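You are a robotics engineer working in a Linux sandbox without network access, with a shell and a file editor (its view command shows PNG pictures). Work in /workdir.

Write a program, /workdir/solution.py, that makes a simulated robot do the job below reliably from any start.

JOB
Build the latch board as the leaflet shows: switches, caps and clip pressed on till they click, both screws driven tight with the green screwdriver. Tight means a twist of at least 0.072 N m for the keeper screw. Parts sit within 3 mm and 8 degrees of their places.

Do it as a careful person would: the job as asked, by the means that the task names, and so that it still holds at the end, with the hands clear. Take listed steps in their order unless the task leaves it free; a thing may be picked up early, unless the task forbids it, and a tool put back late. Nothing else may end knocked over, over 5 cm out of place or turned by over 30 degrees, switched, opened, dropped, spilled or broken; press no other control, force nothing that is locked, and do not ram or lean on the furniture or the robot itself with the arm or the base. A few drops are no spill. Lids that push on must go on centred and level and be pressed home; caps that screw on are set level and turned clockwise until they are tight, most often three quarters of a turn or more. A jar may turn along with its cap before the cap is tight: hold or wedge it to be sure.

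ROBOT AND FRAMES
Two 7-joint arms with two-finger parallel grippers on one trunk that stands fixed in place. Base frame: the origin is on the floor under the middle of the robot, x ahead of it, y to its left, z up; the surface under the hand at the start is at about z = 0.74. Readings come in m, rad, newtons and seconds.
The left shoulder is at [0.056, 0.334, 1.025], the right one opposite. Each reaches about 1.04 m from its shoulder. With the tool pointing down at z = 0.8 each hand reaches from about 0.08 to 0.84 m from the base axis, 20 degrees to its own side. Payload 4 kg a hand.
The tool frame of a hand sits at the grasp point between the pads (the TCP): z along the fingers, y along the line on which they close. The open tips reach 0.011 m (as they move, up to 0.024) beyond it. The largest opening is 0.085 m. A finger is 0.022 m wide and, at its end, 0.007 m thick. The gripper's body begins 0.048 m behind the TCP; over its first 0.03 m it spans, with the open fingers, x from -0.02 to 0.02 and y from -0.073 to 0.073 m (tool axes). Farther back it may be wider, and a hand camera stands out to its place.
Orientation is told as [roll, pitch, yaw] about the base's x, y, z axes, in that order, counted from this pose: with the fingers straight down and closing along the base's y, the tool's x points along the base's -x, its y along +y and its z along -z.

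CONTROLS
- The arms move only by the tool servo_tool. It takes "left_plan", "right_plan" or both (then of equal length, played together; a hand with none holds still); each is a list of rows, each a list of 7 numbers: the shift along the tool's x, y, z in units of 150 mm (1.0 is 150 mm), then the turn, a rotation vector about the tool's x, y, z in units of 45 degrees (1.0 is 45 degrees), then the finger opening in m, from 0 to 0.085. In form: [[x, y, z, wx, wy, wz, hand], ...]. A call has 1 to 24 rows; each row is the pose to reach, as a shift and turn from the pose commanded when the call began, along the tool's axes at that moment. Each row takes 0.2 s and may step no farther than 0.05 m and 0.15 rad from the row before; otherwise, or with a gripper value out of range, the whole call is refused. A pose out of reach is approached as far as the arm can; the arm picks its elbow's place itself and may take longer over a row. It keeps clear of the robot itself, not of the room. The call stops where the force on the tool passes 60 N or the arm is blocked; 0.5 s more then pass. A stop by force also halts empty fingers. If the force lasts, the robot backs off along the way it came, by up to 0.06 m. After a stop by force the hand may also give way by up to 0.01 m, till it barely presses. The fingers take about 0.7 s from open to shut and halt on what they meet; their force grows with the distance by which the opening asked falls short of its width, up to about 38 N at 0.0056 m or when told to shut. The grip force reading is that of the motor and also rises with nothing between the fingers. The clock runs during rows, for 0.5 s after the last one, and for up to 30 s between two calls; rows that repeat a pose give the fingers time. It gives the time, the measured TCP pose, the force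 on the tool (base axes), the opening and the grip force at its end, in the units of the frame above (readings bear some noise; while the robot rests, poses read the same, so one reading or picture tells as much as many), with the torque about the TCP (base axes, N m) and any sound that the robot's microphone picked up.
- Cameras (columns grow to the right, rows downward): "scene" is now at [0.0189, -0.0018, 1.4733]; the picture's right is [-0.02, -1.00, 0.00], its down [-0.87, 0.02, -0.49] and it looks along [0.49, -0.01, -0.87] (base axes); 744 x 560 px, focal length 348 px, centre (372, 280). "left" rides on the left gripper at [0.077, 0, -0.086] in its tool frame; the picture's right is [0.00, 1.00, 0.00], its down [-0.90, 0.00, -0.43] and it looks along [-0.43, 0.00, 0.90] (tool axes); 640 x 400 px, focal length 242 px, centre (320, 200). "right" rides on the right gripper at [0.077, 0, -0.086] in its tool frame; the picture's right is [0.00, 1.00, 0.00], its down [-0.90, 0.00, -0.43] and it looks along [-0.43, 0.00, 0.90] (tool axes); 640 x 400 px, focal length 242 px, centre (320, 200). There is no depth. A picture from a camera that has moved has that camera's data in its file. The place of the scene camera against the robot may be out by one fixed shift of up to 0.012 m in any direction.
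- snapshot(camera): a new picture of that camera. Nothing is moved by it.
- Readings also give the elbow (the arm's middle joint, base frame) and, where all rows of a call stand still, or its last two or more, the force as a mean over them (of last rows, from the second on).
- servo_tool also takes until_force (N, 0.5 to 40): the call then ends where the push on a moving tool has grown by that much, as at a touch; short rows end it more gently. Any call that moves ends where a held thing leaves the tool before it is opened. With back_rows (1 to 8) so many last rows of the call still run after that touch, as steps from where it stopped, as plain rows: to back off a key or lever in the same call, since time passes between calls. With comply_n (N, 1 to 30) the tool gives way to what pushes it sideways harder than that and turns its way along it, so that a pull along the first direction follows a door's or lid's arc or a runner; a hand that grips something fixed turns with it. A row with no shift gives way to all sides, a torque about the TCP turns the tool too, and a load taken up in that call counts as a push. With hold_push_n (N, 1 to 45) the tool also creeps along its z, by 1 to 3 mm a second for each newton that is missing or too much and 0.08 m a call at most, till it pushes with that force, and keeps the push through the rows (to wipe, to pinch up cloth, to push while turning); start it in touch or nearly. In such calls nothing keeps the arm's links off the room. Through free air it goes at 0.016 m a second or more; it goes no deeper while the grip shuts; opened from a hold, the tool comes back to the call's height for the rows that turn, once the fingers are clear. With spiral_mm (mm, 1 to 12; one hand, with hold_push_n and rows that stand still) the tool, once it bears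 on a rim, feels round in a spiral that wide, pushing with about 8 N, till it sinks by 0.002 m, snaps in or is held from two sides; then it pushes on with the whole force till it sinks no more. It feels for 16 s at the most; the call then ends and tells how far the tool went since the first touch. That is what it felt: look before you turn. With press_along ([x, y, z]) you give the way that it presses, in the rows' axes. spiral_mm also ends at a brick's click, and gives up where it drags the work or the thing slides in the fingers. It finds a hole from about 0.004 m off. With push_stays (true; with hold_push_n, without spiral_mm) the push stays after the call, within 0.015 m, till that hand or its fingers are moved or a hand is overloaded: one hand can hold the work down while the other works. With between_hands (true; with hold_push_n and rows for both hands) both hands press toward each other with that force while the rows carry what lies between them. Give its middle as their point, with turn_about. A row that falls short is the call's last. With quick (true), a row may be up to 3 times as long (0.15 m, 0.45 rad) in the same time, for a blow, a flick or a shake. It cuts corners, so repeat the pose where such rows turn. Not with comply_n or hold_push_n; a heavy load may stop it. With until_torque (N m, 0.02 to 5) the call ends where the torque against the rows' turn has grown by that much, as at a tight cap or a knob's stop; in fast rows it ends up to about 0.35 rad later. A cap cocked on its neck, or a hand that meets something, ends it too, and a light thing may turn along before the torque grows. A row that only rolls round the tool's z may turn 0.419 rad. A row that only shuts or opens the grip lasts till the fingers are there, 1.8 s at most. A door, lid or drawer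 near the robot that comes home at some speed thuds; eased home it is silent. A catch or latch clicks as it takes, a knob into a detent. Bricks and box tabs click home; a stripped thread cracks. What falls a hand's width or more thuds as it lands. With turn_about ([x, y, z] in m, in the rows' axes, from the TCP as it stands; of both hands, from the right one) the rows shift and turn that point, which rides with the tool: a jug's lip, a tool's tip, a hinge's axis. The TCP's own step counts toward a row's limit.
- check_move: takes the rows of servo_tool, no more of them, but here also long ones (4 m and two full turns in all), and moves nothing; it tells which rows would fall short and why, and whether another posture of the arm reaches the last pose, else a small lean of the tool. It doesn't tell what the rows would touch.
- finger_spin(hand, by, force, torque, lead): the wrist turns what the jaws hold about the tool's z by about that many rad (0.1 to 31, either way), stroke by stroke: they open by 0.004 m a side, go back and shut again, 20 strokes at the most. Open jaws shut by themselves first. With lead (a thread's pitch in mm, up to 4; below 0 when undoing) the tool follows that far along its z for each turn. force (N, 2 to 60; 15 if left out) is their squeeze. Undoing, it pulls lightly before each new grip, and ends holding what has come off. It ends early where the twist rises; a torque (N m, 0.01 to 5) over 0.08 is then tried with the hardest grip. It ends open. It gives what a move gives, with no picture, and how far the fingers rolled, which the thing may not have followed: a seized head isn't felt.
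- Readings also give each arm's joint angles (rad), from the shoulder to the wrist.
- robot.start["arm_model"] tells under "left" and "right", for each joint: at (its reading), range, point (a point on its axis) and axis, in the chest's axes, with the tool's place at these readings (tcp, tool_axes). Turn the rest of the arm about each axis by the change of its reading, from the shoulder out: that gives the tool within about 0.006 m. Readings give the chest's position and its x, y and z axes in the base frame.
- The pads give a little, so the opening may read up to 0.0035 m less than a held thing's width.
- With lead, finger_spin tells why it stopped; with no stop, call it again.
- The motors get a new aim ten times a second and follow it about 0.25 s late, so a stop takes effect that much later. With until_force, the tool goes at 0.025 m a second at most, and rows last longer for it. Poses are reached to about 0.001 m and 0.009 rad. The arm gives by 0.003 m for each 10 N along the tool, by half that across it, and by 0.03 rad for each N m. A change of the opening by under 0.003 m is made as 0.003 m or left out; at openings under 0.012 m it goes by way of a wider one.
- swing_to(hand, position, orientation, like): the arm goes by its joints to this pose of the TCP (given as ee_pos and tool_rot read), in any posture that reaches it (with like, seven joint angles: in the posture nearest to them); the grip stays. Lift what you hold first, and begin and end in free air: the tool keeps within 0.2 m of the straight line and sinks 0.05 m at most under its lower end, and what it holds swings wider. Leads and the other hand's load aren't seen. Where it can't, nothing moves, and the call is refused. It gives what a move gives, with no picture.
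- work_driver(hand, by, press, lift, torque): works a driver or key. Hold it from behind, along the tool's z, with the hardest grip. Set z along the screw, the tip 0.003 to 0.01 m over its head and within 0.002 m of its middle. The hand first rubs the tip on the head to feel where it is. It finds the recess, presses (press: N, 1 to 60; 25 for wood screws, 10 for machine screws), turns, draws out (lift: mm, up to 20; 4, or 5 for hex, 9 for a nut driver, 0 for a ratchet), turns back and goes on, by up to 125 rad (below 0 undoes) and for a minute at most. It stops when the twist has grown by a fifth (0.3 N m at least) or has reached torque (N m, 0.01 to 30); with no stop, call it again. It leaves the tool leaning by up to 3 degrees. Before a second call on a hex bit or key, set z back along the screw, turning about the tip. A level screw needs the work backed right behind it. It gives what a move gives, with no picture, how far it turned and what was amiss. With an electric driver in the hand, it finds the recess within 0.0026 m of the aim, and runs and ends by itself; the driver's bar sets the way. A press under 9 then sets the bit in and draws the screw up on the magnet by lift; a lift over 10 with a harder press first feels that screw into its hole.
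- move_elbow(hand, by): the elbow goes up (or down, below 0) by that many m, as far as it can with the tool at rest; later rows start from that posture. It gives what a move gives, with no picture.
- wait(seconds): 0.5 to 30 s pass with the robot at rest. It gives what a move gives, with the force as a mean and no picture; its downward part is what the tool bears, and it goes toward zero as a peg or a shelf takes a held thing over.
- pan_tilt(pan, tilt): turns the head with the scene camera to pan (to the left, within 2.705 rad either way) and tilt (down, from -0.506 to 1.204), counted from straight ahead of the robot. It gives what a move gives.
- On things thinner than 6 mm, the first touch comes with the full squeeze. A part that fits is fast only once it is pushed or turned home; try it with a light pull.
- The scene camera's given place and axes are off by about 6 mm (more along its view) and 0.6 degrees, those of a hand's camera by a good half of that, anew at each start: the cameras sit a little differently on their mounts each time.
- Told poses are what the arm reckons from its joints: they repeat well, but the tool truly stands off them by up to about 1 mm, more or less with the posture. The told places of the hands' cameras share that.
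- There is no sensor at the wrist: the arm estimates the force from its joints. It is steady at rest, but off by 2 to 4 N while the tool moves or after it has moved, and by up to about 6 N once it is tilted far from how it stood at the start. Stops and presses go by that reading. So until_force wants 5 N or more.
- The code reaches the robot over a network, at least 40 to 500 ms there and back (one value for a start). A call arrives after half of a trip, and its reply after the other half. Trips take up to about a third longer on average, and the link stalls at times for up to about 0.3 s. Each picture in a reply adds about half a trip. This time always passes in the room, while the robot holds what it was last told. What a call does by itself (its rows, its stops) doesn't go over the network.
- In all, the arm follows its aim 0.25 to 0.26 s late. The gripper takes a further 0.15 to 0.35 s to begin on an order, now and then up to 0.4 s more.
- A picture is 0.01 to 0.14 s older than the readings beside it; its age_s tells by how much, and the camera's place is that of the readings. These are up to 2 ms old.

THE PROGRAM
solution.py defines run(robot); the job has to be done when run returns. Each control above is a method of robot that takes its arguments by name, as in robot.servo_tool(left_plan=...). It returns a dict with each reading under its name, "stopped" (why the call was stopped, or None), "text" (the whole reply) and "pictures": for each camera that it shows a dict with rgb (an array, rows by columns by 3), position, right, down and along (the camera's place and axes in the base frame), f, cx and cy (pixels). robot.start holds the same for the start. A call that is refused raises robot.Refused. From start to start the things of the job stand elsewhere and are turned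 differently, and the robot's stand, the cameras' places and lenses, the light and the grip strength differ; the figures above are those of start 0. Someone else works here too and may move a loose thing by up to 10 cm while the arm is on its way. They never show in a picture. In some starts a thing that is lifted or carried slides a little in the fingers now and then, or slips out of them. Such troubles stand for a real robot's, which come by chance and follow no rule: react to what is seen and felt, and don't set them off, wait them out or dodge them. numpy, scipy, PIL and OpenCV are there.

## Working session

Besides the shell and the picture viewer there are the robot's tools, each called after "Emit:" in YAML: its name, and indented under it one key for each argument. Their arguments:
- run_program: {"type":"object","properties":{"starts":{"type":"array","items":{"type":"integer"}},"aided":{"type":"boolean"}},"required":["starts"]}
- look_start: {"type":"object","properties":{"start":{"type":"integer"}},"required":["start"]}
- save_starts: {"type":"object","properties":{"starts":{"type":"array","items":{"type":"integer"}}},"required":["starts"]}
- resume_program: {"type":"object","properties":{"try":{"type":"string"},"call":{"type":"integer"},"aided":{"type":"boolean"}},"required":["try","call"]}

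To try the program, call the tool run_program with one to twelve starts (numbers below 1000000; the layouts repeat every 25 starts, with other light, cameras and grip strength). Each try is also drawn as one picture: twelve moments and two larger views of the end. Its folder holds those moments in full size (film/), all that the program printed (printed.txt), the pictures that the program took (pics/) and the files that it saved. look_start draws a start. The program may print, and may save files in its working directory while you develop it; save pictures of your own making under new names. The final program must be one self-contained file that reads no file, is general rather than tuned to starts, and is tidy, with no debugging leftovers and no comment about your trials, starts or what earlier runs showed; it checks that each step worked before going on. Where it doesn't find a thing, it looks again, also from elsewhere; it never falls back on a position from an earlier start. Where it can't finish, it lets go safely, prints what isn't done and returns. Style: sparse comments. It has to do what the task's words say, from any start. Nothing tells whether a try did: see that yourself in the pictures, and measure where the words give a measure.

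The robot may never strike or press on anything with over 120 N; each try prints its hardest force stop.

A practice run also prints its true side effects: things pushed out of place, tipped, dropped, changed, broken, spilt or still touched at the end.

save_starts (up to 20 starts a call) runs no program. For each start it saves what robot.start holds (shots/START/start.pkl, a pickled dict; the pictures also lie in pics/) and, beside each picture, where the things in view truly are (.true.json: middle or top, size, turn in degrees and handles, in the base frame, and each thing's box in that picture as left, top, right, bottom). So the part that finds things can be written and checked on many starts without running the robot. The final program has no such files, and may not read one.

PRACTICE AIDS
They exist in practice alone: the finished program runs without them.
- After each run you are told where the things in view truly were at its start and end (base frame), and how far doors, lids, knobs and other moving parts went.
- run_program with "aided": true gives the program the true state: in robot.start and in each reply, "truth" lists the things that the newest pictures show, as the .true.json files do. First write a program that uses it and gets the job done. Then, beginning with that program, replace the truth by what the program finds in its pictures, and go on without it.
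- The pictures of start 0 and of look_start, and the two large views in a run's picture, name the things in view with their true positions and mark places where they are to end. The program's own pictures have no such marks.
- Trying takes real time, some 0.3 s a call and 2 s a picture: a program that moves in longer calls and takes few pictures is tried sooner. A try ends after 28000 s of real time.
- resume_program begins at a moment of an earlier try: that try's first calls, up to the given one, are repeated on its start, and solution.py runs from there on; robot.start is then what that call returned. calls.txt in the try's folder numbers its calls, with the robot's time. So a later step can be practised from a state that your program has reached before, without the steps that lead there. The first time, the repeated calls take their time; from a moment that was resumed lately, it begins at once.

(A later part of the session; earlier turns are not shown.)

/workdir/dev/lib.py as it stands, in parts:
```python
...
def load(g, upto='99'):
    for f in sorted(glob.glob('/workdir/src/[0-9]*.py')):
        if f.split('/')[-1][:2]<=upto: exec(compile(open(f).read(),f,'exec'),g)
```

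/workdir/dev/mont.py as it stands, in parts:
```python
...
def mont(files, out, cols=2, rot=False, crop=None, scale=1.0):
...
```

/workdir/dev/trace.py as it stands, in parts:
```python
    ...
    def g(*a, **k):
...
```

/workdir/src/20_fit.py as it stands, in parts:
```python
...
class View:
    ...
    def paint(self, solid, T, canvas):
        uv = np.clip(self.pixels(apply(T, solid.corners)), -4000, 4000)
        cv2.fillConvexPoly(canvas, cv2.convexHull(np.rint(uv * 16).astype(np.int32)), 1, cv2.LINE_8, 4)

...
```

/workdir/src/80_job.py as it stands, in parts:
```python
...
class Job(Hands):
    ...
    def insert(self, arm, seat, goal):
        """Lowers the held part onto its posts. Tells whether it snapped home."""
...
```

```bash
cd /workdir; cat src/60_bench.py src/65_plan.py
```

```text
# ---------------------------------------------------------------- the bench

CORNER, CELL, CELLS = np.array([0.24, -0.75]), 0.003, (260, 500)
CREDIBLE = 0.66


class Relief:
    """The height of whatever stands on the table, mm by mm."""

    def __init__(self, heights, things):
        self.fine = cv2.resize(heights, None, fx=CELL / MM, fy=CELL / MM, interpolation=cv2.INTER_NEAREST)
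        solids = [(apply(T, solid.corners), margin) for shape, T, margin in things for solid in shape.solids]
        for corners, margin in solids:
            hull = cv2.convexHull(np.stack(self.index(corners)[::-1], 1).astype(np.int32))
            u, v, w, h = np.array(cv2.boundingRect(hull)) + [-4, -4, 8, 8]
            patch = self.fine[max(v, 0):v + h, max(u, 0):u + w]
            mask = cv2.fillConvexPoly(np.zeros(patch.shape, np.uint8), hull - [max(u, 0), max(v, 0)], 1)
            np.maximum(patch, corners[:, 2].max() * grown(mask, margin), out=patch)
        self.coarse = cv2.dilate(self.fine, np.ones((9, 9), np.uint8)) + 2 * MM

    def index(self, points):
        index = ((points[..., :2] - CORNER + CELL / 2) / MM).astype(int)
        return tuple(np.clip(index[..., k], 0, n - 1) for k, n in enumerate(self.fine.shape))

    def room(self, T, opening, load=None):
        """How far the hand, with the points of its load, may sink from this pose."""
        ends, rest = gripper_skin(int(round(min(opening, WIDE) / MM)))
        ends, rest = apply(T, ends), apply(T, rest if load is None else np.vstack([rest, load]))
        return min((ends[:, 2] - self.fine[self.index(ends)]).min(), (rest[:, 2] - self.coarse[self.index(rest)]).min())


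class Bench:
    """What is known of the table: the board, the loose and the seated parts, and what else is in the way."""

    def __init__(self):
        self.cells = np.dstack([*(np.indices(CELLS) * CELL + CORNER[:, None, None]), np.full(CELLS, TABLE)])
        self.board, self.fixture, self.tape = None, None, -1.0
        self.loose, self.seated = [], []
        self.big = self.clutter = np.zeros(CELLS, bool)
        self.heights = np.full(CELLS, TABLE, np.float32)

    def cell(self, points):
        index = np.rint((points[..., :2] - CORNER) / CELL).astype(int)
        return tuple(np.clip(index[..., k], 0, n - 1) for k, n in enumerate(CELLS))

    def footprint(self, shape, T, margin):
        mask = np.zeros(CELLS, np.uint8)
        for solid in shape.solids:
            cv2.fillConvexPoly(mask, cv2.convexHull(np.stack(self.cell(apply(T, solid.corners))[::-1], 1).astype(np.int32)), 1)
        return grown(mask, margin)

    def chart(self, views, tumbled=()):
        """Takes stock of the table from views all over it."""
        seen, bare, yellow = (np.zeros(CELLS, bool) for _ in range(3))
        for view in views:
            uv = view.pixels(self.cells)
            shown = view.shows(uv) & (np.linalg.norm(self.cells - view.eye, axis=2) < 0.45)
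            u, v = np.rint(uv[shown]).astype(int).T
            seen |= shown
            bare[shown] |= ~view.taken[v, u]
            yellow[shown] |= tinted(view, "yellow")[v, u]
        taken, yellow = seen & ~bare, yellow & ~bare
        bulky = ndimage.binary_opening(ndimage.binary_fill_holes(taken & ~grown(yellow)), np.ones((17, 17)))
        if self.board is None:
            self.find_board(views, bulky)
        local = apply(inv(self.fixture), self.cells)
        counts, edges = np.histogram(local[yellow][:, 0], np.arange(-0.8, -0.2, CELL))
        if counts.max() * CELL > 0.25:
            self.tape = float(np.mean(edges[:-1][counts > counts.max() / 2])) + CELL / 2
            taken &= np.abs(local[..., 0] - self.tape) > 0.014
        fixture = self.footprint(FIXTURE, self.fixture, 3)
        behind = np.cumsum(np.maximum.accumulate(bulky & (local[..., 1] > 0.11), 0), 0)
        self.big = (bulky & ~fixture) | (behind > 0)
        leaflet = np.minimum(2.1 * CELL * ndimage.maximum_filter(behind, 5), 0.3)
        self.heights = np.float32(TABLE + np.maximum(leaflet, 0.045 * (self.big & (behind == 0))))
        self.clutter, self.loose = taken & ~fixture & ~grown(self.big, 2), []
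        self.take_in([part for view in views for kind in KINDS for part in self.spot(view, kind, any_rest=kind in tumbled)])

    def find_board(self, views, bulky):
        labels, count = ndimage.label(bulky)
        fits = []
        for label in range(1, count + 1):
            centre, size, angle = cv2.minAreaRect(self.cells[labels == label][:, :2].astype(np.float32) / MM)
            if abs(max(size) - 258) + abs(min(size) - 122) < 60:
                start = at(*centre, TABLE / MM + 10, angle + 90 * (size[0] < size[1]))
                near = sorted(views, key=lambda v: dist(v.ground(v.centre, TABLE), start[:3, 3]))[:4]
                for half in (0, np.pi):
                    T, _ = fit(FIXTURE, start @ turn(EZ, half), near, slack([4, 4, 0.1], [0.01, 0.01, 2]))
                    fits.append(fit(BOARD, T, near, slack([3, 3, 0.3], [0.02, 0.02, 1])) + (T,))
        if not any(found > 0.3 for _, found, _ in fits):
            raise Trouble("the board was not found")
        self.board, _, self.fixture = max(fits, key=lambda f: f[1])

    def spot(self, view, kind, near=None, within=1.0, any_rest=False):
        """The loose parts of this kind that a view shows on this side of the tape."""
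        if not hasattr(view, "table"):
            view.table = view.ground(np.dstack(np.indices(view.blind.shape)[::-1]), TABLE)
            covers = [view.cover(shape, T) for shape, T, _ in self.mounted()]
            view.hidden = grown(np.any(covers + [self.big[self.cell(view.table)]], 0))
        hidden = view.hidden
        if kind is KEEPER_BAR:
            hidden = hidden | (np.abs(apply(inv(self.fixture), view.table)[..., 0] - self.tape) < 0.011)
        return [p for p in sightings(view, kind, hidden, near, within, any_rest) if p.score > CREDIBLE and self.ours(p.place)]

    def take_in(self, parts):
        """Notes the best reading of each thing seen, in place of what was thought to lie there."""
        kept = []
        for part in sorted(parts, key=lambda p: -p.score - p.kind.radius):
            if not any(self.clash(part, other) for other in kept):
                kept.append(part)
                self.clutter = self.clutter & ~self.footprint(part.kind.shape, part.T, 3)
        self.loose = [old for old in self.loose if not any(self.clash(old, part) for part in kept)] + kept

    @staticmethod
    def clash(a, b):
        return dist(a.place, b.place) < (0.6 * a.kind.radius + 0.002 if a.kind is b.kind else 0.007) or any(
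            q.kind.shape.depth(apply(inv(q.T), p.place)) > -MM for p, q in ((a, b), (b, a)))

    def unexplained(self, kind):
        """Where things lie that no view has made out, those nearest in size to this kind first."""
        labels, count = ndimage.label(self.clutter, np.ones((3, 3)))
        spots = [self.cells[labels == label] for label in range(1, count + 1)]
        spots = [s for s in spots if len(s) > 1 and self.ours(s.mean(0)) and 0.3 < s[0, 0] < 0.92 and s[0, 1] > -0.6]
        return [s.mean(0) for s in sorted(spots, key=lambda s: abs(np.log(dist(s.min(0), s.max(0)) / (2 * kind.radius))))]

    def ours(self, place):
        return apply(inv(self.fixture), place)[0] > self.tape - 0.035

    def mounted(self):
        return [(FIXTURE, self.fixture, 1), (BOARD, self.board, 0)] + [
            (shape, self.board @ local, 0) for shape, local in self.seated]

    def relief(self, without=None):
        clutter = grown(ndimage.binary_opening(self.clutter, np.ones((2, 2))), 0)
        return Relief(np.maximum(self.heights, np.float32(TABLE + 0.02) * clutter),
                      self.mounted() + [(p.kind.shape, p.T, 2) for p in self.loose if p is not without])

    def free_spot(self, kind, without=None):
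        """A place within easy reach of both arms with room all round it."""
        taken = self.relief(without).fine[1::3, 1::3] > TABLE + MM
        room = np.minimum(ndimage.distance_transform_edt(~taken) * CELL, kind.radius + 0.06)
        x, y = self.cells[..., 0], self.cells[..., 1]
        merit = room - 0.1 * np.hypot(1.5 * (x - 0.47), y) - (x < 0.34)
        return self.cells[np.unravel_index(np.argmax(merit), CELLS)]


# ---------------------------------------------------------------- choosing grasps

CLEAR = 0.8 * MM
RELEASE = 6 * MM
SEAT = -1
RELAY_COST = 3.0


@functools.lru_cache(None)
def faces(kind, grip):
    """Points (from the grip's own) where both pads can bear, and points where the part is too wide for them."""
    grid = (np.indices((41, 41)).reshape(2, -1).T - 20) * MM @ np.array([e for e in (EX, EY, EZ) if not e @ grip.axis])

    def inside(reach):
        return [kind.shape.depth(grip.point + grid + s * reach * grip.axis) > 0 for s in (1, -1)]
    return grid[np.all(inside(grip.width / 2 - 0.6 * MM), 0)], grid[np.any(inside(grip.width / 2 + MM), 0)]


def bite(kind, grip, R, floors):
    """The tool's pose on the part with the most pad on it and the tips clear of the floors, and that area."""
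    x, z, side = R[:, 0], R[:, 2], np.arange(-8, 8.1, 0.5) * MM
    deep = np.min([(apply(F, grip.point)[2] - CLEAR - PAD * abs(F[2, :3] @ x) - side * (F[2, :3] @ x)) / -(F[2, :3] @ z)
                   for F in floors] + [np.full(len(side), 0.012)], 0)
    bearing, wide = (np.minimum(PAD - np.abs(points @ x + side[:, None]), deep[:, None] - points @ z)
                     for points in faces(kind, grip))
    area = np.clip(bearing / (3 * MM), 0, 1).sum(1) * np.all(wide < -1.5 * MM, 1)
    k = np.argmax(area * (1 - 15 * np.abs(side)))
    return pose(grip.point - side[k] * x + (deep[k] - tip_depth(grip.width)) * z, R), area[k]


@functools.lru_cache(None)
def grasps(kind, source, target):
    """The grasps that can take a part from one rest to another or to its seat: grips, tool poses and costs."""
    standing = pose([0, 0, 4 * MM]) if kind is KEEPER_SCREW else kind.rests[0][0]
    floors = kind.rests[source][0], standing if target == SEAT else kind.rests[target][0]
    found = []
    for grip, sign, angle in itertools.product(kind.grips, (1, -1), np.arange(0, 360, 5) * DEG):
        y = sign * grip.axis
        z = rot(y * angle) @ (EX if grip.axis is EZ else -EZ)
        leans = np.array([np.arccos(np.clip(-F[2, :3] @ z, -1, 1)) / DEG for F in floors])
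        limits = (grip.lean or -1, 80 if kind is KEEPER_SCREW else grip.lean or -1) if target == SEAT else (60, 60)
        R = np.c_[np.cross(y, z), y, z]
        if kind is SCREWDRIVER and R[0, 0] < 0:
            continue
        if np.all(leans < np.add(limits, 0.1)) and all(abs(F[2, :3] @ y) < 0.01 for F in floors):
            G, area = bite(kind, grip, R, floors)
            share = area / np.count_nonzero(np.abs(faces(kind, grip)[0] @ R[:, 0]) < PAD)
            if share > 0.12:
                found.append((grip, G, 0.4 * (leans[0] / 30) ** 2 + 0.6 * (1 - share) + 8 * dist(grip.point, kind.middle)))
    return [f[0] for f in found], np.reshape([f[1] for f in found], (-1, 4, 4)), np.array([f[2] for f in found])


def turned(T, about, period):
    """A pose and those that look the same when it is turned about the vertical."""
    return np.array([pose(about, rot(EZ * a)) @ pose(-about) @ T for a in np.arange(0, 359 * DEG, period or 15 * DEG)])


def effort(arms, places, G):
    """What each grasp costs each arm at each place of the part: [place, arm, grasp]."""
    strain = np.stack([arm.strain(places[:, None] @ G) for arm in arms], 1)
    return np.where(strain < 1, 1.2 * strain ** 2, np.inf)


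def tipped(T, roll, opening):
    """The tool tipped sideways about its fingertips, for more reach, with the lower finger as high as before."""
    tips = pose([0, 0, tip_depth(opening)])
    return pose(EZ * abs(np.sin(roll)) * (opening / 2 + 0.0065)) @ T @ tips @ turn(EX, roll) @ inv(tips)


class Transfer:
    """One pick and place: the part goes from `start` to `goal`, where it lies in `rest`. G is the grasp."""

    def __init__(self, arm, grip, G, opening, roll, start, goal, rest):
        self.arm, self.grip, self.G, self.opening, self.roll = arm, grip, G, opening, roll
        self.start, self.goal, self.rest = start, goal, rest

    @property
    def tool(self):
        return tipped(self.start @ self.G, self.roll, self.opening)


def plan(bench, arms, part, seats, last=None):
    """The first transfer on the easiest way to one of the seats, by way of a free spot if need be.

    last: the arm that has to make the last transfer.
    """
    kind, relief, spot = part.kind, bench.relief(part), bench.free_spot(part.kind, part)
    places = {r: np.array([kind.lying(r, *spot[:2], a) for a in np.arange(0, 360, 15) * DEG]) for r in range(len(kind.rests))}
    places[SEAT] = np.array(seats)
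    starts = turned(part.T, part.place, kind.rests[part.rest][1])

    @functools.lru_cache(None)
    def arrival(source, target):
        grips, G, cost = grasps(kind, source, target)
        cost = effort(arms, places[target], G) + cost
        if target == SEAT:
            cost[:, [last not in (None, arm) for arm in arms]] = np.inf
            for p, g in np.argwhere(np.isfinite(cost).any(1)):
                if relief.room(places[SEAT][p] @ G[g], grips[g].width + RELEASE) < -0.6 * MM:
                    cost[p, :, g] = np.inf
        return cost
    pairs = [(a, b) for a in places for b in places if a != SEAT and (b != SEAT or a == 0) and len(grasps(kind, a, b)[0])]
    steps = {(a, b): (effort(arms, places[a], grasps(kind, a, b)[1])[:, None] + arrival(a, b)).min((2, 3)) for a, b in pairs}
    left = {r: np.full(len(places[r]), 0 if r == SEAT else np.inf) for r in places}
    for a, b in pairs * 4:
        left[a] = np.minimum(left[a], RELAY_COST + (steps[a, b] + left[b]).min(1))
    options = []
    for target, roll in itertools.product([b for a, b in pairs if a == part.rest], (0, 6, -6, 12, -12)):
        if not roll or target == part.rest and kind not in SHINY:
            onward = arrival(part.rest, target) + left[target][:, None, None]
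            G = tipped(grasps(kind, part.rest, target)[1], roll * DEG, 0)
            first = effort(arms, starts, G) + onward.min(0) + abs(roll) / 6
            options += [(first[s, k, g] + extra, target, roll * DEG, s, k, g, gap * MM, onward[:, k, g])
                        for s, k, g in np.argwhere(np.isfinite(first))
                        for gap, extra in ((12, abs(roll)), (8, 0.3), (5, 1))]
    for cost, target, roll, s, k, g, gap, onward in sorted(options, key=lambda o: o[0]):
        grip, G = (v[g] for v in grasps(kind, part.rest, target)[:2])
        transfer = Transfer(arms[k], grip, G, grip.width + gap, roll, starts[s], None, target)
        if min(relief.room(transfer.tool, grip.width + w) for w in (gap, 0)) > -MM:
            for p in np.argsort(onward)[:4]:
                if np.isfinite(onward[p]) and relief.room(places[target][p] @ G, grip.width + RELEASE) > -0.6 * MM:
                    transfer.goal = places[target][p]
                    return transfer
    return None


def plan_shove(bench, arms, part, seats):
    """A stroke of the shut fingers that frees a hemmed-in part: the arm and its poses."""
    relief, corners = bench.relief(part), apply(part.T, part.kind.shape.points)
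    tips = np.vstack([gripper(0).solids[k].rings[-1] for k in (5, 9)])
    options = []
    for heading, length in itertools.product(np.arange(0, 360, 15) * DEG, (0.025, 0.045)):
        way = rot(EZ * heading) @ EX
        under = [np.mean(relief.fine[relief.index(corners + d * way)] > TABLE + MM) for d in np.arange(0, length + 0.011, 0.005)]
        if under[-1] > 0 or np.diff(under).max() > 0.02:
            continue
        behind = part.place + way * (((corners - part.place) @ way).min() - 3 * MM)
        for arm, quarter, pitch in itertools.product(arms, range(4), (0, -15, 15, -30, 30)):
            R = facing(heading + quarter * np.pi / 2, pitch * DEG)
            ends = tips @ R.T
            low = ends[ends[:, 2] < ends[:, 2].min() + 4 * MM]
            start = pose(behind - low.mean(0) - way * ((low - low.mean(0)) @ way).max(), R)
            if arm.strain(start) < 0.9:
                poses = [shifted(start, d * way) for d in np.arange(0, length + 0.004, 0.005)]
                poses = [shifted(T, EZ * (MM - relief.room(T, 0))) for T in poses]
                poses[0][2, 3] = max(T[2, 3] for T in poses[:2])
                hold = corners[:, 2].max() - max(T[2, 3] for T in poses) - ends[:, 2].min()
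                if hold > 1.5 * MM:
                    options.append((-min(hold, 0.006) / 0.003 + 20 * length + abs(pitch) / 60, heading, length, arm, poses))
    tried = set()
    for _, heading, length, arm, poses in sorted(options, key=lambda o: o[0]):
        if (heading, length) not in tried:
            tried.add((heading, length))
            T, part.T = part.T, shifted(part.T, rot(EZ * heading) @ EX * length)
            if plan(bench, arms, part, seats):
                return arm, poses
            part.T = T
    raise Trouble(f"the {part.kind.name} lies where no grasp reaches it")
```

```bash
cd /workdir; cat src/70_hands.py src/80_job.py dev/trace.py dev/build.py dev/lib.py dev/fake.py
```

```text
# ---------------------------------------------------------------- going about the bench

SAFE = 0.79
SURVEY_HEIGHT = 0.904


class Hands:
    """Moves the two arms over the bench, one at a time, and finds, takes and lays down loose parts."""

    def __init__(self, robot):
        self.link, self.bench = Link(robot), Bench()
        self.arms = [Arm(self.link, name) for name in ("left", "right")]
        self.tumbled, self.last_seen, self.surveys = set(), {}, 0

    def other(self, arm):
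        return self.arms[arm is self.arms[0]]

    def way(self, arm, goal, opening):
        """The easiest way up, across and down to a pose."""
        relief = self.bench.relief() if self.bench.board is not None else None
        load = apply(arm.load.T, arm.load.kind.shape.points[::5]) if arm.load else np.zeros((0, 3))
        body = np.vstack([gripper(opening).corners, load])

        def lifted(T):
            return shifted(T, EZ * max(0, SAFE - apply(T, body)[:, 2].min()))

        def cost(poses):
            strain = np.maximum(arm.strain(np.array(poses)) - max(0.8, *arm.strain(np.array([start, end]))), 0).max()
            room = min(relief.room(T, opening, load) for T in poses) if relief else 1
            return len(poses) + 200 * strain + 20000 * max(0.006 - room, 0)
        start, end, twist = lifted(arm.T), lifted(goal), arm.side * arm.reading("joint angles")[6]
        poses = [lifted(T) for T in arm.route(start, end, twist)]
        if cost(poses) > len(poses) + 10:
            middle = np.clip((start[:3, 3] + end[:3, 3]) / 2, [0.42, -0.3, 0.84], [0.55, 0.3, 1])
            stops = [pose(middle + [0, y * arm.side, 0], facing(yaw * DEG)) for y in (0, 0.1) for yaw in range(0, 360, 45)]
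            poses = min([poses] + [[lifted(T) for T in arm.route(start, stop, twist) + arm.route(stop, end)] for stop in stops],
                        key=cost)
        stops = [arm.T, start] + poses + [end, goal, goal]
        return [T for A, B in zip(stops, stops[1:]) for T in line(A, B, 0.046, 0.146)]

    def travel(self, arm, goal, grip=None, alone=True, within=0.004):
        if alone:
            self.park(self.other(arm))
        if not arm.load and grip is not None and abs(grip - arm.grip) > 0.003 and arm.T[2, 3] < SAFE:
            arm.rise(SAFE - arm.T[2, 3])
        for attempt in range(2):
            reply = arm.play(self.way(arm, goal, arm.opening if grip is None else max(grip, arm.opening)), grip)
            if arm.is_at(goal, within) and arm.reading("joint angles")[5] > 0.1:
                return
            self.regroup(arm)
        raise Trouble(f"the {arm.name} hand did not arrive: {reply['stopped'] or 'out of reach'}")

    def regroup(self, arm):
        """Brings an arm back to the posture that it began in."""
        here = arm.T[:3, 3]
        arm.through(shifted(arm.T, EZ * max(0.85 - here[2], 0) - EX * max(here[0] - 0.7, 0)))
        arm.through(pose([min(here[0], 0.55), here[1], max(here[2], 0.95)], arm.T[:3, :3]))
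        self.link.call("swing_to", hand=arm.name, position=[0.48, 0.3 * arm.side, 1.02], orientation=[0, 0, 0],
                       like=[float(q) for q in arm.home[1]])
        arm.check_load()

    def park(self, arm):
        place = np.array([0.33, 0.45 * arm.side, 0.95])
        if dist(arm.T[:3, 3], place) > 0.03:
            self.travel(arm, pose(place, facing(60 * DEG * arm.side)), alone=False, within=0.03)

    def look(self, arm):
        return classify(arm.look(), arm.mat)

    def survey(self):
        """Looks the whole table over, from other places each time."""
        views, shift, yaw = [], (0, 0.05, -0.04)[self.surveys % 3], (0, 90, -60)[self.surveys % 3] * DEG
        self.surveys += 1
        for arm in self.arms:
            own = []
            for x, y in ((0.41, 0.36), (0.56, 0.36), (0.70, 0.36), (0.70, 0.12), (0.56, 0.12), (0.41, 0.12)):
                R = rot(EY * -8 * DEG * (x > 0.6)) @ facing(yaw * arm.side)
                place = [min(x - 0.06 * (1 - np.cos(yaw)), 0.7), (y + shift - 0.05 * np.sin(yaw)) * arm.side, SURVEY_HEIGHT]
                self.travel(arm, pose(place, R), WIDE, within=0.04)
                if arm.mat is None and not own:
                    arm.calibrate()
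                own.append(arm.look())
            arm.mat = np.median([mat_colour(view) for view in own], 0)
            views += [classify(view, arm.mat) for view in own]
        self.bench.chart(views, self.tumbled)

    def inspect(self, place, distance, avoid=()):
        """A view of a place from this far off, facing another way than the views to avoid."""
        relief, options = self.bench.relief(), []
        for arm, yaw, pitch in itertools.product(self.arms, range(0, 360, 30), (0, -15, 15, -30, 30, -45)):
            R = facing(yaw * DEG, pitch * DEG)
            T = pose(place - R @ [CAMERA[0, 3] - 0.13 * distance, 0, CAMERA[2, 3] + distance], R)
            if arm.strain(T) < 0.9:
                alike = sum(max((T @ CAMERA)[:3, 0] @ view.T[:3, 0], 0) for view in avoid)
                options.append(((pitch / 25) ** 2 + arm.strain(T) + np.linalg.norm(T - arm.T) * 0.4 + 4 * alike, arm, T))
        for _, arm, T in sorted(options, key=lambda o: o[0]):
            if relief.room(T, WIDE) > 0.012:
                self.travel(arm, T, WIDE, within=0.02)
                return self.look(arm)
        raise Trouble("a place could not be looked at")

    def note(self, view, kind, near=None, within=1.0):
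        kinds = SHINY if kind in SHINY else (kind,)
        self.bench.take_in([p for k in kinds for p in self.bench.spot(view, k, near, within, k in self.tumbled)])

    def find(self, kind, near):
        """The loose part of this kind nearest to a place. If none is known, it is searched for."""
        def known():
            return [part for part in self.bench.loose if part.kind is kind]
        for stage in ("nearby", "unexplained", "everywhere", "unexplained"):
            if stage == "everywhere" and not known():
                self.survey()
            places = self.last_seen.pop(kind, []) if stage == "nearby" else self.bench.unexplained(kind)[:4]
            for place in places if stage != "everywhere" else ():
                views = []
                for distance in (0.26, 0.2, 0.26) if stage == "nearby" else (0.16 + kind.radius,) * 2:
                    if not known():
                        with contextlib.suppress(Trouble):
                            views.append(self.inspect(place, distance, views))
                            self.note(views[-1], kind)
        if not known():
            raise Trouble(f"no {kind.name} was found")
        return min(known(), key=lambda part: dist(part.place, near) + 10 * max(0.76 - part.score, 0))

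    def lose(self, part):
        self.bench.loose = [p for p in self.bench.loose if p is not part]
        self.last_seen.setdefault(part.kind, []).insert(0, part.place)

    def approach(self, part, transfer):
        """Looks at the part from just before the grasp; tells whether it lies as the plan took it to."""
        arm, relief, poses = transfer.arm, self.bench.relief(), []
        for aside in (-0.025, -0.012, 0, 0.015):
            T = transfer.tool @ pose([aside, 0, -0.04])
            up = max(0.005 - relief.room(T, transfer.opening), 0)
            poses.append((max(arm.strain(shifted(T, EZ * up)), 0.9) + 10 * up + aside, shifted(T, EZ * up)))
        self.travel(arm, min(poses, key=lambda p: p[0])[1], transfer.opening, within=0.015)
        view, kind = self.look(arm), part.kind
        self.bench.loose.remove(part)
        self.note(view, kind, part.place, 0.13)
        seen = [p for p in self.bench.loose if p.kind is kind and dist(p.place, part.place) < 0.025]
        if not seen:
            self.lose(part)
            return None
        seen = min(seen, key=lambda p: dist(p.place, part.place))
        planned = transfer.tool
        transfer.start = min(turned(seen.T, seen.place, kind.rests[seen.rest][1]),
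                             key=lambda T: np.linalg.norm(rotvec(inv(T) @ transfer.start)))
        if not kind.rests[seen.rest][1]:
            transfer.start = pose(transfer.start[:3, 3], (planned @ turn(EX, -transfer.roll) @ inv(transfer.G))[:3, :3])
        room = self.bench.relief(seen).room(transfer.tool, transfer.opening)
        same = dist(planned[:3, 3], transfer.tool[:3, 3]) < 0.008 and np.linalg.norm(rotvec(inv(planned) @ transfer.tool)) < 0.2
        return seen if same and room > -1.5 * MM and arm.strain(transfer.tool) < 1.1 else None

    def pick(self, part, transfer):
        arm, grip, T = transfer.arm, transfer.grip, transfer.tool
        arm.through(shifted(T, EZ * max(arm.T[2, 3] - T[2, 3], 0.02)), shifted(T, EZ * 0.018), shifted(T, EZ * 0.005), rest=1)
        touched = arm.feel_down(shifted(T, -EZ * 3 * MM))
        level = apply(arm.T, gripper(arm.opening).corners)[:, 2].min() - TABLE
        if level > apply(T, gripper(arm.opening).corners)[:, 2].min() - TABLE + 2.5 * MM:
            raise Trouble(f"the fingers met something beside the {part.kind.name}")
        level *= touched and abs(level) < 2 * MM
        arm.play([shifted(arm.T, EZ * (T[2, 3] + level - arm.T[2, 3]))] * 4, 0.0)
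        if not -3.5 * MM < arm.opening - grip.width < 4 * MM:
            arm.set_grip(transfer.opening)
            raise Trouble(f"the fingers did not close on the {part.kind.name} as they should")
        self.bench.loose.remove(part)
        held = inv(arm.T) @ shifted(transfer.start, EZ * level)
        pinch, axis = apply(held, grip.point), held[:3, :3] @ grip.axis
        square = rot(np.cross(axis, EY * np.sign(axis[1])))
        arm.load = Part(part.kind, part.rest, pose(pinch * [1, 0, 1], square) @ pose(-pinch) @ held, part.score)
        arm.width = arm.opening
        arm.rise(0.05)

    def measure_hold(self, arm, view):
        """Finds the held part in the hand's own picture."""
        T, found = fit(arm.load.kind.shape, arm.T @ arm.load.T, [view], slack([1, 1.5, 0.3], [0.3, 0.7, 1]), arm.T[:3, :3],
                       reaches=(4, 3, 2, 2, 1.5))
        arm.load.T = inv(arm.T) @ T
        return found

    def let_go(self, arm, lift=0.04):
        load, arm.load = arm.load, None
        arm.set_grip(arm.opening + RELEASE)
        T = arm.T @ load.T
        arm.rise(lift)
        return T

    def lay_down(self, arm, goal, rest):
        """Lays the held part on the table, as near to this pose as its hold allows."""
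        load = arm.load
        T = goal @ inv(load.T)
        self.travel(arm, shifted(T, EZ * 0.008))
        if arm.feel_down(shifted(T, -EZ * 4 * MM)):
            arm.rise(0.5 * MM)
        self.let_go(arm)
        self.bench.loose.append(Part(load.kind, rest, goal, load.score))

    def shove(self, part, seats):
        arm, poses = plan_shove(self.bench, self.arms, part, seats)
        self.travel(arm, shifted(poses[0], EZ * 0.012), 0.0)
        if not arm.feel_down(poses[0]):
            arm.play(poses[1:] + poses[-1:], until_force=12)
        arm.through(shifted(arm.T, EZ * 0.03 - 0.1 * (poses[-1] - poses[0])[:3, 3]))
        self.lose(part)

    def take(self, kind, seats, last=None):
        """Gets a part of this kind into a hand, held so that it can go to one of the seats. Gives the transfer."""
        for _ in range(14):
            part = self.find(kind, seats[0][:3, 3])
            transfer = plan(self.bench, self.arms, part, seats, last)
            if transfer is None:
                self.shove(part, seats)
                continue
            part = self.approach(part, transfer)
            if part is None:
                continue
            self.pick(part, transfer)
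            if kind not in SHINY:
                self.measure_hold(transfer.arm, transfer.arm.look())
            if transfer.rest == SEAT:
                return transfer
            self.lay_down(transfer.arm, transfer.goal, transfer.rest)
        raise Trouble(f"the {kind.name} could not be taken")

    def recover(self):
        """Empties the hands after a trouble."""
        for arm in self.arms:
            load = arm.load
            if load and arm.opening < 0.4 * arm.width:
                arm.load = None
                self.tumbled.add(load.kind)
                self.last_seen.setdefault(load.kind, []).insert(0, np.r_[apply(arm.T @ load.T, load.kind.middle)[:2], TABLE])
            if arm.T[2, 3] < SAFE:
                arm.rise(0.03)
            if arm.load:
                spot, flat = self.bench.free_spot(load.kind), load.kind.lying
                goals = [flat(load.rest, *spot[:2], yaw * DEG) for yaw in range(0, 360, 15)]
                self.lay_down(arm, min(goals, key=lambda P: arm.strain(P @ inv(load.T))), load.rest)


# ---------------------------------------------------------------- the job

class Seat:
    """A part's place on the board. entry: how far above it (mm) the part first meets its posts."""

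    def __init__(self, kind, local, entry, clicks=False):
        self.kind, self.local, self.entry, self.clicks = kind, local, entry * MM, clicks

    def places(self, board, above=0.0):
        T = shifted(board @ self.local, EZ * above)
        return turned(T, T[:3, 3], 0 if self.kind is KEEPER_SCREW else self.kind.rests[0][1])


LEAFLET = ([Seat(kind, at(x, 30), 6.6, True) for kind, x in ((BLACK_SWITCH, -58), (RED_SWITCH, 0), (GREY_SWITCH, 58))]
           + [Seat(CAM_LEVER, at(x, y), 15) for x, y in POSTS[:2]] + [Seat(LATCH_SLIDE, at(0, -30), 15)]
           + [Seat(PUSH_CAP, at(x, y, 9), 6, True) for x, y in POSTS]
           + [Seat(WIRE_CLIP, at(72, 0), 5, True), Seat(RETURN_SPRING, at(84, -30, 4.9), 4), Seat(KEEPER_BAR, at(0, 30, 11), 0)]
           + [Seat(KEEPER_SCREW, at(x, 30, 24), 11) for x in (-94, 94)])


class Job(Hands):
    def measure_board(self, views, about, others=()):
        bench = self.bench
        others = list(others) + [(shape, bench.board @ local) for shape, local in bench.seated]
        T, found = fit(BOARD, bench.board, views, slack([1.5, 1.5, 0.3], [0.02, 0.02, 0.5]), others=others,
                       reaches=(6, 4, 3, 2, 1.5, 1.5), about=about)
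        if found > 0.2:
            bench.board = T
        return found

    def insert(self, arm, seat, goal):
        """Lowers the held part onto its posts. Tells whether it snapped home."""
        kind, local = seat.kind, inv(self.bench.board) @ goal
        for attempt in range(3):
            hover = shifted(self.bench.board @ local @ inv(arm.load.T), EZ * (seat.entry + 4 * MM))
            if attempt:
                arm.through(shifted(hover, EZ * 0.01), hover, rest=1)
            else:
                self.travel(arm, hover)
            view = arm.look()
            if kind not in SHINY:
                self.measure_hold(arm, view)
            self.measure_board([view], goal[:3, 3], [(kind.shape, arm.T @ arm.load.T)])
            T = self.bench.board @ local @ inv(arm.load.T)
            arm.through(shifted(T, EZ * (seat.entry + 2 * MM)), rest=1)
            arm.feel_down(shifted(T, -EZ * (0 if kind in SHINY else 2 * MM)))
            snapped, leeway = False, (3.5 if seat.clicks else 2) * MM
            if arm.T[2, 3] - T[2, 3] > leeway:
                snapped = arm.push(5 if kind is KEEPER_SCREW else 10, 3, spiral_mm=3)
            if arm.T[2, 3] - T[2, 3] < leeway:
                if seat.clicks and kind.shape is not SWITCH and not snapped:
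                    snapped = arm.push(28)
                    arm.rise(MM)
                return snapped
            arm.rise(seat.entry + 0.008)
        raise Trouble(f"the {kind.name} would not go onto its seat")

    def press(self, arm, seat, R):
        """Presses a part home with the shut fingertips; tells whether it snapped."""
        top = apply(self.bench.board @ seat.local, EZ * seat.kind.shape.corners[:, 2].max())
        tips = np.vstack([gripper(0).solids[k].rings[-1] for k in (5, 9)]) @ R.T
        T = pose(top - tips[tips[:, 2] < tips[:, 2].min() + 0.5 * MM].mean(0), R)
        arm.through(shifted(T, EZ * 0.02), rest=2, grip=0.0)
        arm.through(shifted(T, EZ * 0.006), rest=2)
        arm.feel_down(shifted(T, -EZ * 3 * MM))
        snapped = any(arm.push(force) for force in (30, 38, 45))
        arm.through(shifted(T, EZ * 0.04), rest=1, grip=0.03)
        return snapped

    def verify(self, view, seat):
        """Where the part sits on the board, if it does."""
        bench, kind = self.bench, seat.kind
        P = bench.board @ seat.local
        self.measure_board([view], P[:3, 3], [(kind.shape, P)])
        P = bench.board @ seat.local
        T, found = fit(kind.shape, P, [view], slack([1.5, 1.5, 1], [1, 1, 2]), reaches=(4, 3, 2, 1.5),
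                       others=[(shape, bench.board @ local) for shape, local in bench.seated])
        return inv(P) @ T, found

    def install(self, seat):
        above = 3.5 * MM * (seat.kind is RETURN_SPRING)
        transfer = self.take(seat.kind, seat.places(self.bench.board, above))
        arm = transfer.arm
        snapped = self.insert(arm, seat, transfer.goal)
        R = arm.T[:3, :3]
        self.let_go(arm, 0.035)
        if seat.clicks and not snapped:
            self.verify(self.look(arm), seat)
            snapped = self.press(arm, seat, R)
        self.verify(self.look(arm), seat)
        self.bench.seated.append((seat.kind.shape, seat.local))

    def insist(self, step, *arguments, tries=5):
        for attempt in range(tries):
            try:
                return step(*arguments)
            except Trouble as trouble:
                print(f"{trouble}; trying again" if attempt < tries - 1 else trouble)
                last = trouble
                with contextlib.suppress(Trouble):
                    self.recover()
        raise last


def run(robot):
    job = Job(robot)
    job.survey()
    for seat in LEAFLET:
        job.insist(job.install, seat)
    for arm in job.arms:
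        job.park(arm)


# ---- development tracing
import re, pickle, traceback, time as _time
np.set_printoptions(precision=1, suppress=True, linewidth=220)
_LOG = open('log.txt', 'w'); _N = [0, 0, 0.0]; _DEPTH = [0]; _JOB = []
def log(*a):
    print(f"{_N[0]:4d} {_N[2]:6.0f} " + ' ' * _DEPTH[0], *a, file=_LOG, flush=True)
def fmt(x):
    if isinstance(x, Arm): return x.name[0].upper()
    if isinstance(x, Kind): return x.name
    if isinstance(x, Seat): return f"<{x.kind.name} {x.local[0,3]*1000:.0f},{x.local[1,3]*1000:.0f}>"
    if isinstance(x, Part): return f"<{x.kind.name} r{x.rest} {x.place[:2]*1000} yaw{np.arctan2(*(x.T@inv(x.kind.rests[x.rest][0]))[1::-1,0])/DEG:.0f} s{x.score:.2f}>"
    if isinstance(x, Transfer): return f"<T {fmt(x.arm)} w{x.grip.width*1000:.0f}/{x.opening*1000:.0f} lean{np.arccos(-x.tool[2,2])/DEG:.0f} roll{x.roll/DEG:.0f} st{x.arm.strain(x.tool):.1f} ->{x.rest} g{apply(inv(x.G),x.grip.point)*1000}>"
    if isinstance(x, View): return f"pic{getattr(x,'n','?')}"
    if isinstance(x, np.ndarray) and x.shape == (4, 4): return f"{x[:3,3]*1000}{rotvec(x)/DEG}"
    if isinstance(x, np.ndarray) and x.shape == (3,): return f"{x*1000}"
    if isinstance(x, np.ndarray): return '..'
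    if isinstance(x, (float, np.floating)): return f"{x:.3g}"
    if isinstance(x, (tuple, list)): return '(' + ' '.join(fmt(k) for k in x[:4]) + ')'
    if isinstance(x, (Bench, Shape, Hands)): return ''
    return str(x)[:60]
_call = Link.call
def _traced_call(self, control, **k):
    r = _call(self, control, **k); _N[0] += 1; _N[2] = r.get('time', _N[2])
    if control == 'snapshot': return r
    hand = k.get('hand') or ('left' if 'left_plan' in k else 'right')
    s = [re.sub(r'; the commanded pose.*', '', l).replace('the force on the tool changed by as much as was asked', 'FORCE') for l in r['text'].split('\n') if not re.match(r'(left|right)[_ ]|chest|head pan|time|stops so far|hardest', l)]
    o = {a: b for a, b in k.items() if 'plan' not in a and a not in ('press_along', 'turn_about')}
    if s or o or _VERBOSE: log('.', hand[0], len(k.get(hand + '_plan', [])), o or '', np.array(r[hand + '_ee_pos']) * 1000, 'F', np.array(r[hand + '_wrist_force']), f"Mz{r[hand+'_moment'][2]:.2f} w{r[hand+'_opening']*1000:.1f}", ' | '.join(s)[:260])
    return r
Link.call = _traced_call; _VERBOSE = False
_look = Arm.look
_VIEWS = []
def _traced_look(self):
    v = _look(self); v.n = _N[0]; _VIEWS.append(dict(n=v.n, arm=self.name, T=self.T, cam=v.T, w=self.opening, f=v.f, centre=v.centre, mat=self.mat, load=self.load and (self.load.kind.name, self.load.T), board=_JOB[0].bench.board, truth=self.link.readings.get('truth'), jpg=cv2.imencode('.png', v.rgb.astype('u1'))[1])); return v
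Arm.look = _traced_look
def _wrap(owner, name, after=None, before=True):
    f = owner[name] if isinstance(owner, dict) else getattr(owner, name)
    def g(*a, **k):
        if before: log(name, *[fmt(x) for x in a])
        pre = after(a, None, None) if after else None
        _DEPTH[0] += 1
        try: r = f(*a, **k)
        except Exception as e:
            _DEPTH[0] -= 1; log('!!', name, type(e).__name__, e); raise
        _DEPTH[0] -= 1
        if after: log('=', name, after(a, r, pre or 0))
        elif r is not None or not before: log('=', name, fmt(r))
        return r
    if isinstance(owner, dict): owner[name] = g
    else: setattr(owner, name, g)
def _hold(a, r, pre):
    if pre is None: return [a[1].load.T]
    k = a[1].load.kind
    return f"{fmt(a[2])} found {fmt(r)} d{(apply(a[1].load.T,k.middle)-apply(pre[0],k.middle))*1000} r{rotvec(a[1].load.T@inv(pre[0]))/DEG}"
def _board(a, r, pre):
    b = a[0].bench.board
    if pre is None: return [b]
    return f"{fmt(a[1])} found {fmt(r)} d{(apply(b@inv(pre[0]),a[2])-a[2])*1000} r{rotvec(b@inv(pre[0]))/DEG}"
for _n in 'install take pick lay_down insert press shove recover regroup survey inspect lose fetch_driver return_driver drive stroke aim'.split():
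    if hasattr(Job, _n): _wrap(Job, _n)
for _n in 'approach verify find'.split(): _wrap(Job, _n, before=False)
_wrap(globals(), 'plan', before=False)
_wrap(Job, 'measure_hold', _hold, False); _wrap(Job, 'measure_board', _board, False)
_init = Job.__init__
def _traced_init(self, robot): _init(self, robot); _JOB.append(self)
Job.__init__ = _traced_init
_run = run
def run(robot):
    try: _run(robot)
    except Exception: log(traceback.format_exc()); print(traceback.format_exc()[-400:])
    finally: log('end'); pickle.dump(_VIEWS, open('views.pkl', 'wb'))
import glob, sys
files=sorted(glob.glob('/workdir/src/[0-9]*.py'))
args=sys.argv[1:]
if args and args[0].isdigit():
    files=[f for f in files if f.split('/')[-1][:2]<=args[0]]; args=args[1:]
open('/workdir/solution.py','w').write(''.join(open(f).read() for f in files+['/workdir/dev/'+a for a in args]))
import py_compile; py_compile.compile('/workdir/solution.py',cfile='/tmp/x.pyc',doraise=True)
import glob, sys, pickle
sys.path.insert(0,'/workdir/dev')
from mont import mont
def load(g, upto='99'):
    for f in sorted(glob.glob('/workdir/src/[0-9]*.py')):
        if f.split('/')[-1][:2]<=upto: exec(compile(open(f).read(),f,'exec'),g)
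import sys,time; sys.path.insert(0,'/workdir/dev')
from sv import *
def fake(g,s):
    d=pickle.load(open(f'/tmp/bench{s}.pkl','rb')); b=g['Bench']()
    for k in ('board','fixture','tape','big','clutter','heights'): setattr(b,k,d[k])
    K={k.name:k for k in g['KINDS']}; b.loose=[g['Part'](K[n],r,T,sc) for n,r,T,sc in d['loose']]
    class Rb: start=d['start']
    link=g['Link'](Rb); return b,[g['Arm'](link,n) for n in('left','right')]
```

View /workdir/start0/pics/000_scene.png

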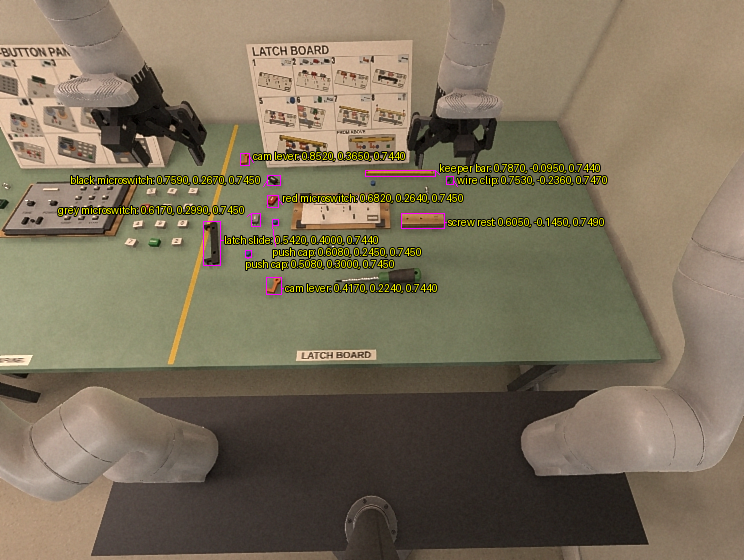

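```bash
cd /workdir; cat dev/mont.py | head -20; grep -n "approach\|lose\|plan\|!!" runs/019_start0/log.txt | sed -n 8,40p | cut -c1-200; grep -n "approach\|lose\|plan\|!!" runs/019_start3/log.txt | sed -n 21,30p | cut -c1-200
```

```text
import sys
from PIL import Image
def mont(files, out, cols=2, rot=False, crop=None, scale=1.0):
    ims=[Image.open(f).convert('RGB') if isinstance(f,str) else Image.fromarray(f) for f in files]
    if crop: ims=[i.crop(crop) for i in ims]
    if rot: ims=[i.rotate(180) for i in ims]
    if scale!=1: ims=[i.resize((int(i.width*scale),int(i.height*scale)),Image.BICUBIC) for i in ims]
    w=max(i.width for i in ims); h=max(i.height for i in ims)
    W=Image.new('RGB',(w*cols,h*((len(ims)+cols-1)//cols)))
    for k,i in enumerate(ims): W.paste(i,((k%cols)*w,(k//cols)*h))
    W.save(out)
74: 108    186    = approach <cam lever r0 [416.1 222.6] yaw-12 s1.02>
82: 115    198    !! regroup Dropped the cam lever slipped out
83: 115    198   !! insert Dropped the cam lever slipped out
84: 115    198  !! install Dropped the cam lever slipped out
89: 115    198    = plan <T L w16/24 lean35 roll0 st0.4 ->0 g[-8.   0.  22.2]>
90: 117    202     lose  <cam lever r0 [853.6 364.8] yaw10 s0.97>
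91: 117    202    = approach None
95: 120    206    = plan <T L w16/24 lean35 roll0 st0.4 ->0 g[-8.   0.  22.2]>
96: 122    210     lose  <cam lever r0 [852.  363.5] yaw9 s1.00>
97: 122    210    = approach None
101: 125    214    = plan <T L w16/28 lean40 roll0 st0.8 ->0 g[-8.   0.  22.3]>
106: 134    253    !! approach Trouble the left hand did not arrive: out of reach
107: 134    253   !! take Trouble the left hand did not arrive: out of reach
108: 134    253  !! install Trouble the left hand did not arrive: out of reach
113: 134    253    = plan <T L w16/28 lean40 roll0 st0.8 ->0 g[-8.   0.  22.3]>
118: 144    295    !! approach Trouble the left hand did not arrive: out of reach
119: 144    295   !! take Trouble the left hand did not arrive: out of reach
120: 144    295  !! install Trouble the left hand did not arrive: out of reach
125: 144    295    = plan <T L w16/28 lean40 roll0 st0.8 ->0 g[-8.   0.  22.3]>
130: 154    337    !! approach Trouble the left hand did not arrive: out of reach
131: 154    337   !! take Trouble the left hand did not arrive: out of reach
132: 154    337  !! install Trouble the left hand did not arrive: out of reach
137: 154    337    = plan <T L w16/28 lean40 roll0 st0.8 ->0 g[-8.   0.  22.3]>
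142: 164    379    !! approach Trouble the left hand did not arrive: out of reach
143: 164    379   !! take Trouble the left hand did not arrive: out of reach
144: 164    379  !! install Trouble the left hand did not arrive: out of reach
166:    part = self.approach(part, transfer)
170:  File "solution.py", line 1246, in approach
196: 226    363    = plan <T R w14/26 lean30 roll0 st0.9 ->0 g[-1.5  0.  24.5]>
197: 230    376     lose  <clip r1 [ 719.9 -259.1] yaw-72 s0.93>
198: 230    376    = approach None
202: 232    379    = plan <T R w14/26 lean30 roll0 st0.6 ->0 g[-1.5  0.  24.5]>
203: 234    383     lose  <clip r1 [ 719.7 -258.9] yaw-76 s0.77>
204: 234    383    = approach None
208: 236    387    = plan <T R w14/26 lean30 roll0 st0.6 ->0 g[-1.5  0.  24.5]>
209: 238    390     lose  <clip r1 [ 719.3 -259. ] yaw-76 s0.76>
210: 238    390    = approach None
214: 240    394    = plan <T R w14/26 lean30 roll0 st0.8 ->0 g[-1.5  0.  24.5]>
```

```bash
cd /workdir; cat > dev/vw.py <<'E'
import sys,pickle; sys.path.insert(0,'/workdir/dev')
import numpy as np, cv2, glob
from mont import mont
def views(run):
    d=glob.glob(f'/workdir/runs/{run}*')[0]
    return {v['n']:v for v in pickle.load(open(d+'/views.pkl','rb'))}
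def rgb(v): return cv2.imdecode(v['jpg'],1)
def view(g,v,classify=True):
    pic=dict(rgb=rgb(v),f=v['f'],cx=v['centre'][0]+.5,cy=v['centre'][1]+.5,right=[1,0,0],down=[0,1,0],along=[0,0,1],position=[0,0,0])
    w=g['View'](pic,v['cam'])
    for s in g['gripper'](v['w']).solids[4:]: w.paint(s,v['T'],w.blind)
    w.blind=cv2.dilate(w.blind,np.ones((3,3),np.uint8)); w.opening=v['w']; w.tool=v['T']
    return g['classify'](w,v['mat']) if classify else w
if __name__=='__main__':
    # vw.py out cols crop scale run:n ...
    ims=[]
    for a in sys.argv[5:]:
        r,ns=a.split(':'); V=views(r)
        for n in ns.split(','):
            n=int(n); k=max(m for m in V if m<=n); ims.append(rgb(V[k]))
    crop=eval(sys.argv[3])
    mont(ims,sys.argv[1],int(sys.argv[2]),crop=crop,scale=float(sys.argv[4]))
E
python dev/vw.py /tmp/a.png 2 "(120,0,520,260)" 1.3 019_start0:117,122 019_start3:230,234; sed -n 101,106p runs/019_start0/log.txt | cut -c1-300; sed -n 76,88p runs/019_start0/log.txt | cut -c1-300
```

```text
 125    214    = plan <T L w16/28 lean40 roll0 st0.8 ->0 g[-8.   0.  22.3]>
 126    219     regroup  L
 129    232      . l 0 {'hand': 'left', 'position': [0.48, 0.3, 1.02], 'orientation': [0, 0, 0], 'like': [-0.761, 0.611, -1.354, 1.445, 0.593, 1.55, 2.58]} [ 480.   299.5 1019.9] F [-0.9  1.5 -0.3] Mz-0.04 w28.4 
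 131    240     regroup  L
 134    253      . l 0 {'hand': 'left', 'position': [0.48, 0.3, 1.02], 'orientation': [0, 0, 0], 'like': [-0.761, 0.611, -1.354, 1.445, 0.593, 1.55, 2.58]} [ 479.9  299.6 1019.4] F [-0.2 -0.1 -2.8] Mz-0.01 w28.4 
 134    253    !! approach Trouble the left hand did not arrive: out of reach
 110    190     . l 4 {'until_force': 6} [416.2 220.4 760.8] F [0.2 1.3 1. ] Mz0.03 w52.8 
 113    194    = measure_hold pic113 found 0.549 d[ 0.5 -0.1  0.1] r[-0.  -0.5 -0.2]
 113    194   = take <T L w41/53 lean0 roll0 st0.1 ->-1 g[ 0.  0. 19.]>
 113    194   insert  L <cam lever -36,0> [642.2 104.7 749.3][  0.   -0.1 -90.1]
 114    197    . l 14  [615.9 129.5 812.4] F [ 0.5 -0.6  0.5] Mz0.00 w17.2 stopped in row 10 (left hand): the held thing left the tool
 114    197    regroup  L
 115    198    !! regroup Dropped the cam lever slipped out
 115    198   !! insert Dropped the cam lever slipped out
 115    198  !! install Dropped the cam lever slipped out
 115    198  recover 
 115    198  install  <cam lever -36,0>
 115    198   take  cam lever ..
 115    198    = find <cam lever r0 [853.6 364.8] yaw10 s0.97>
```

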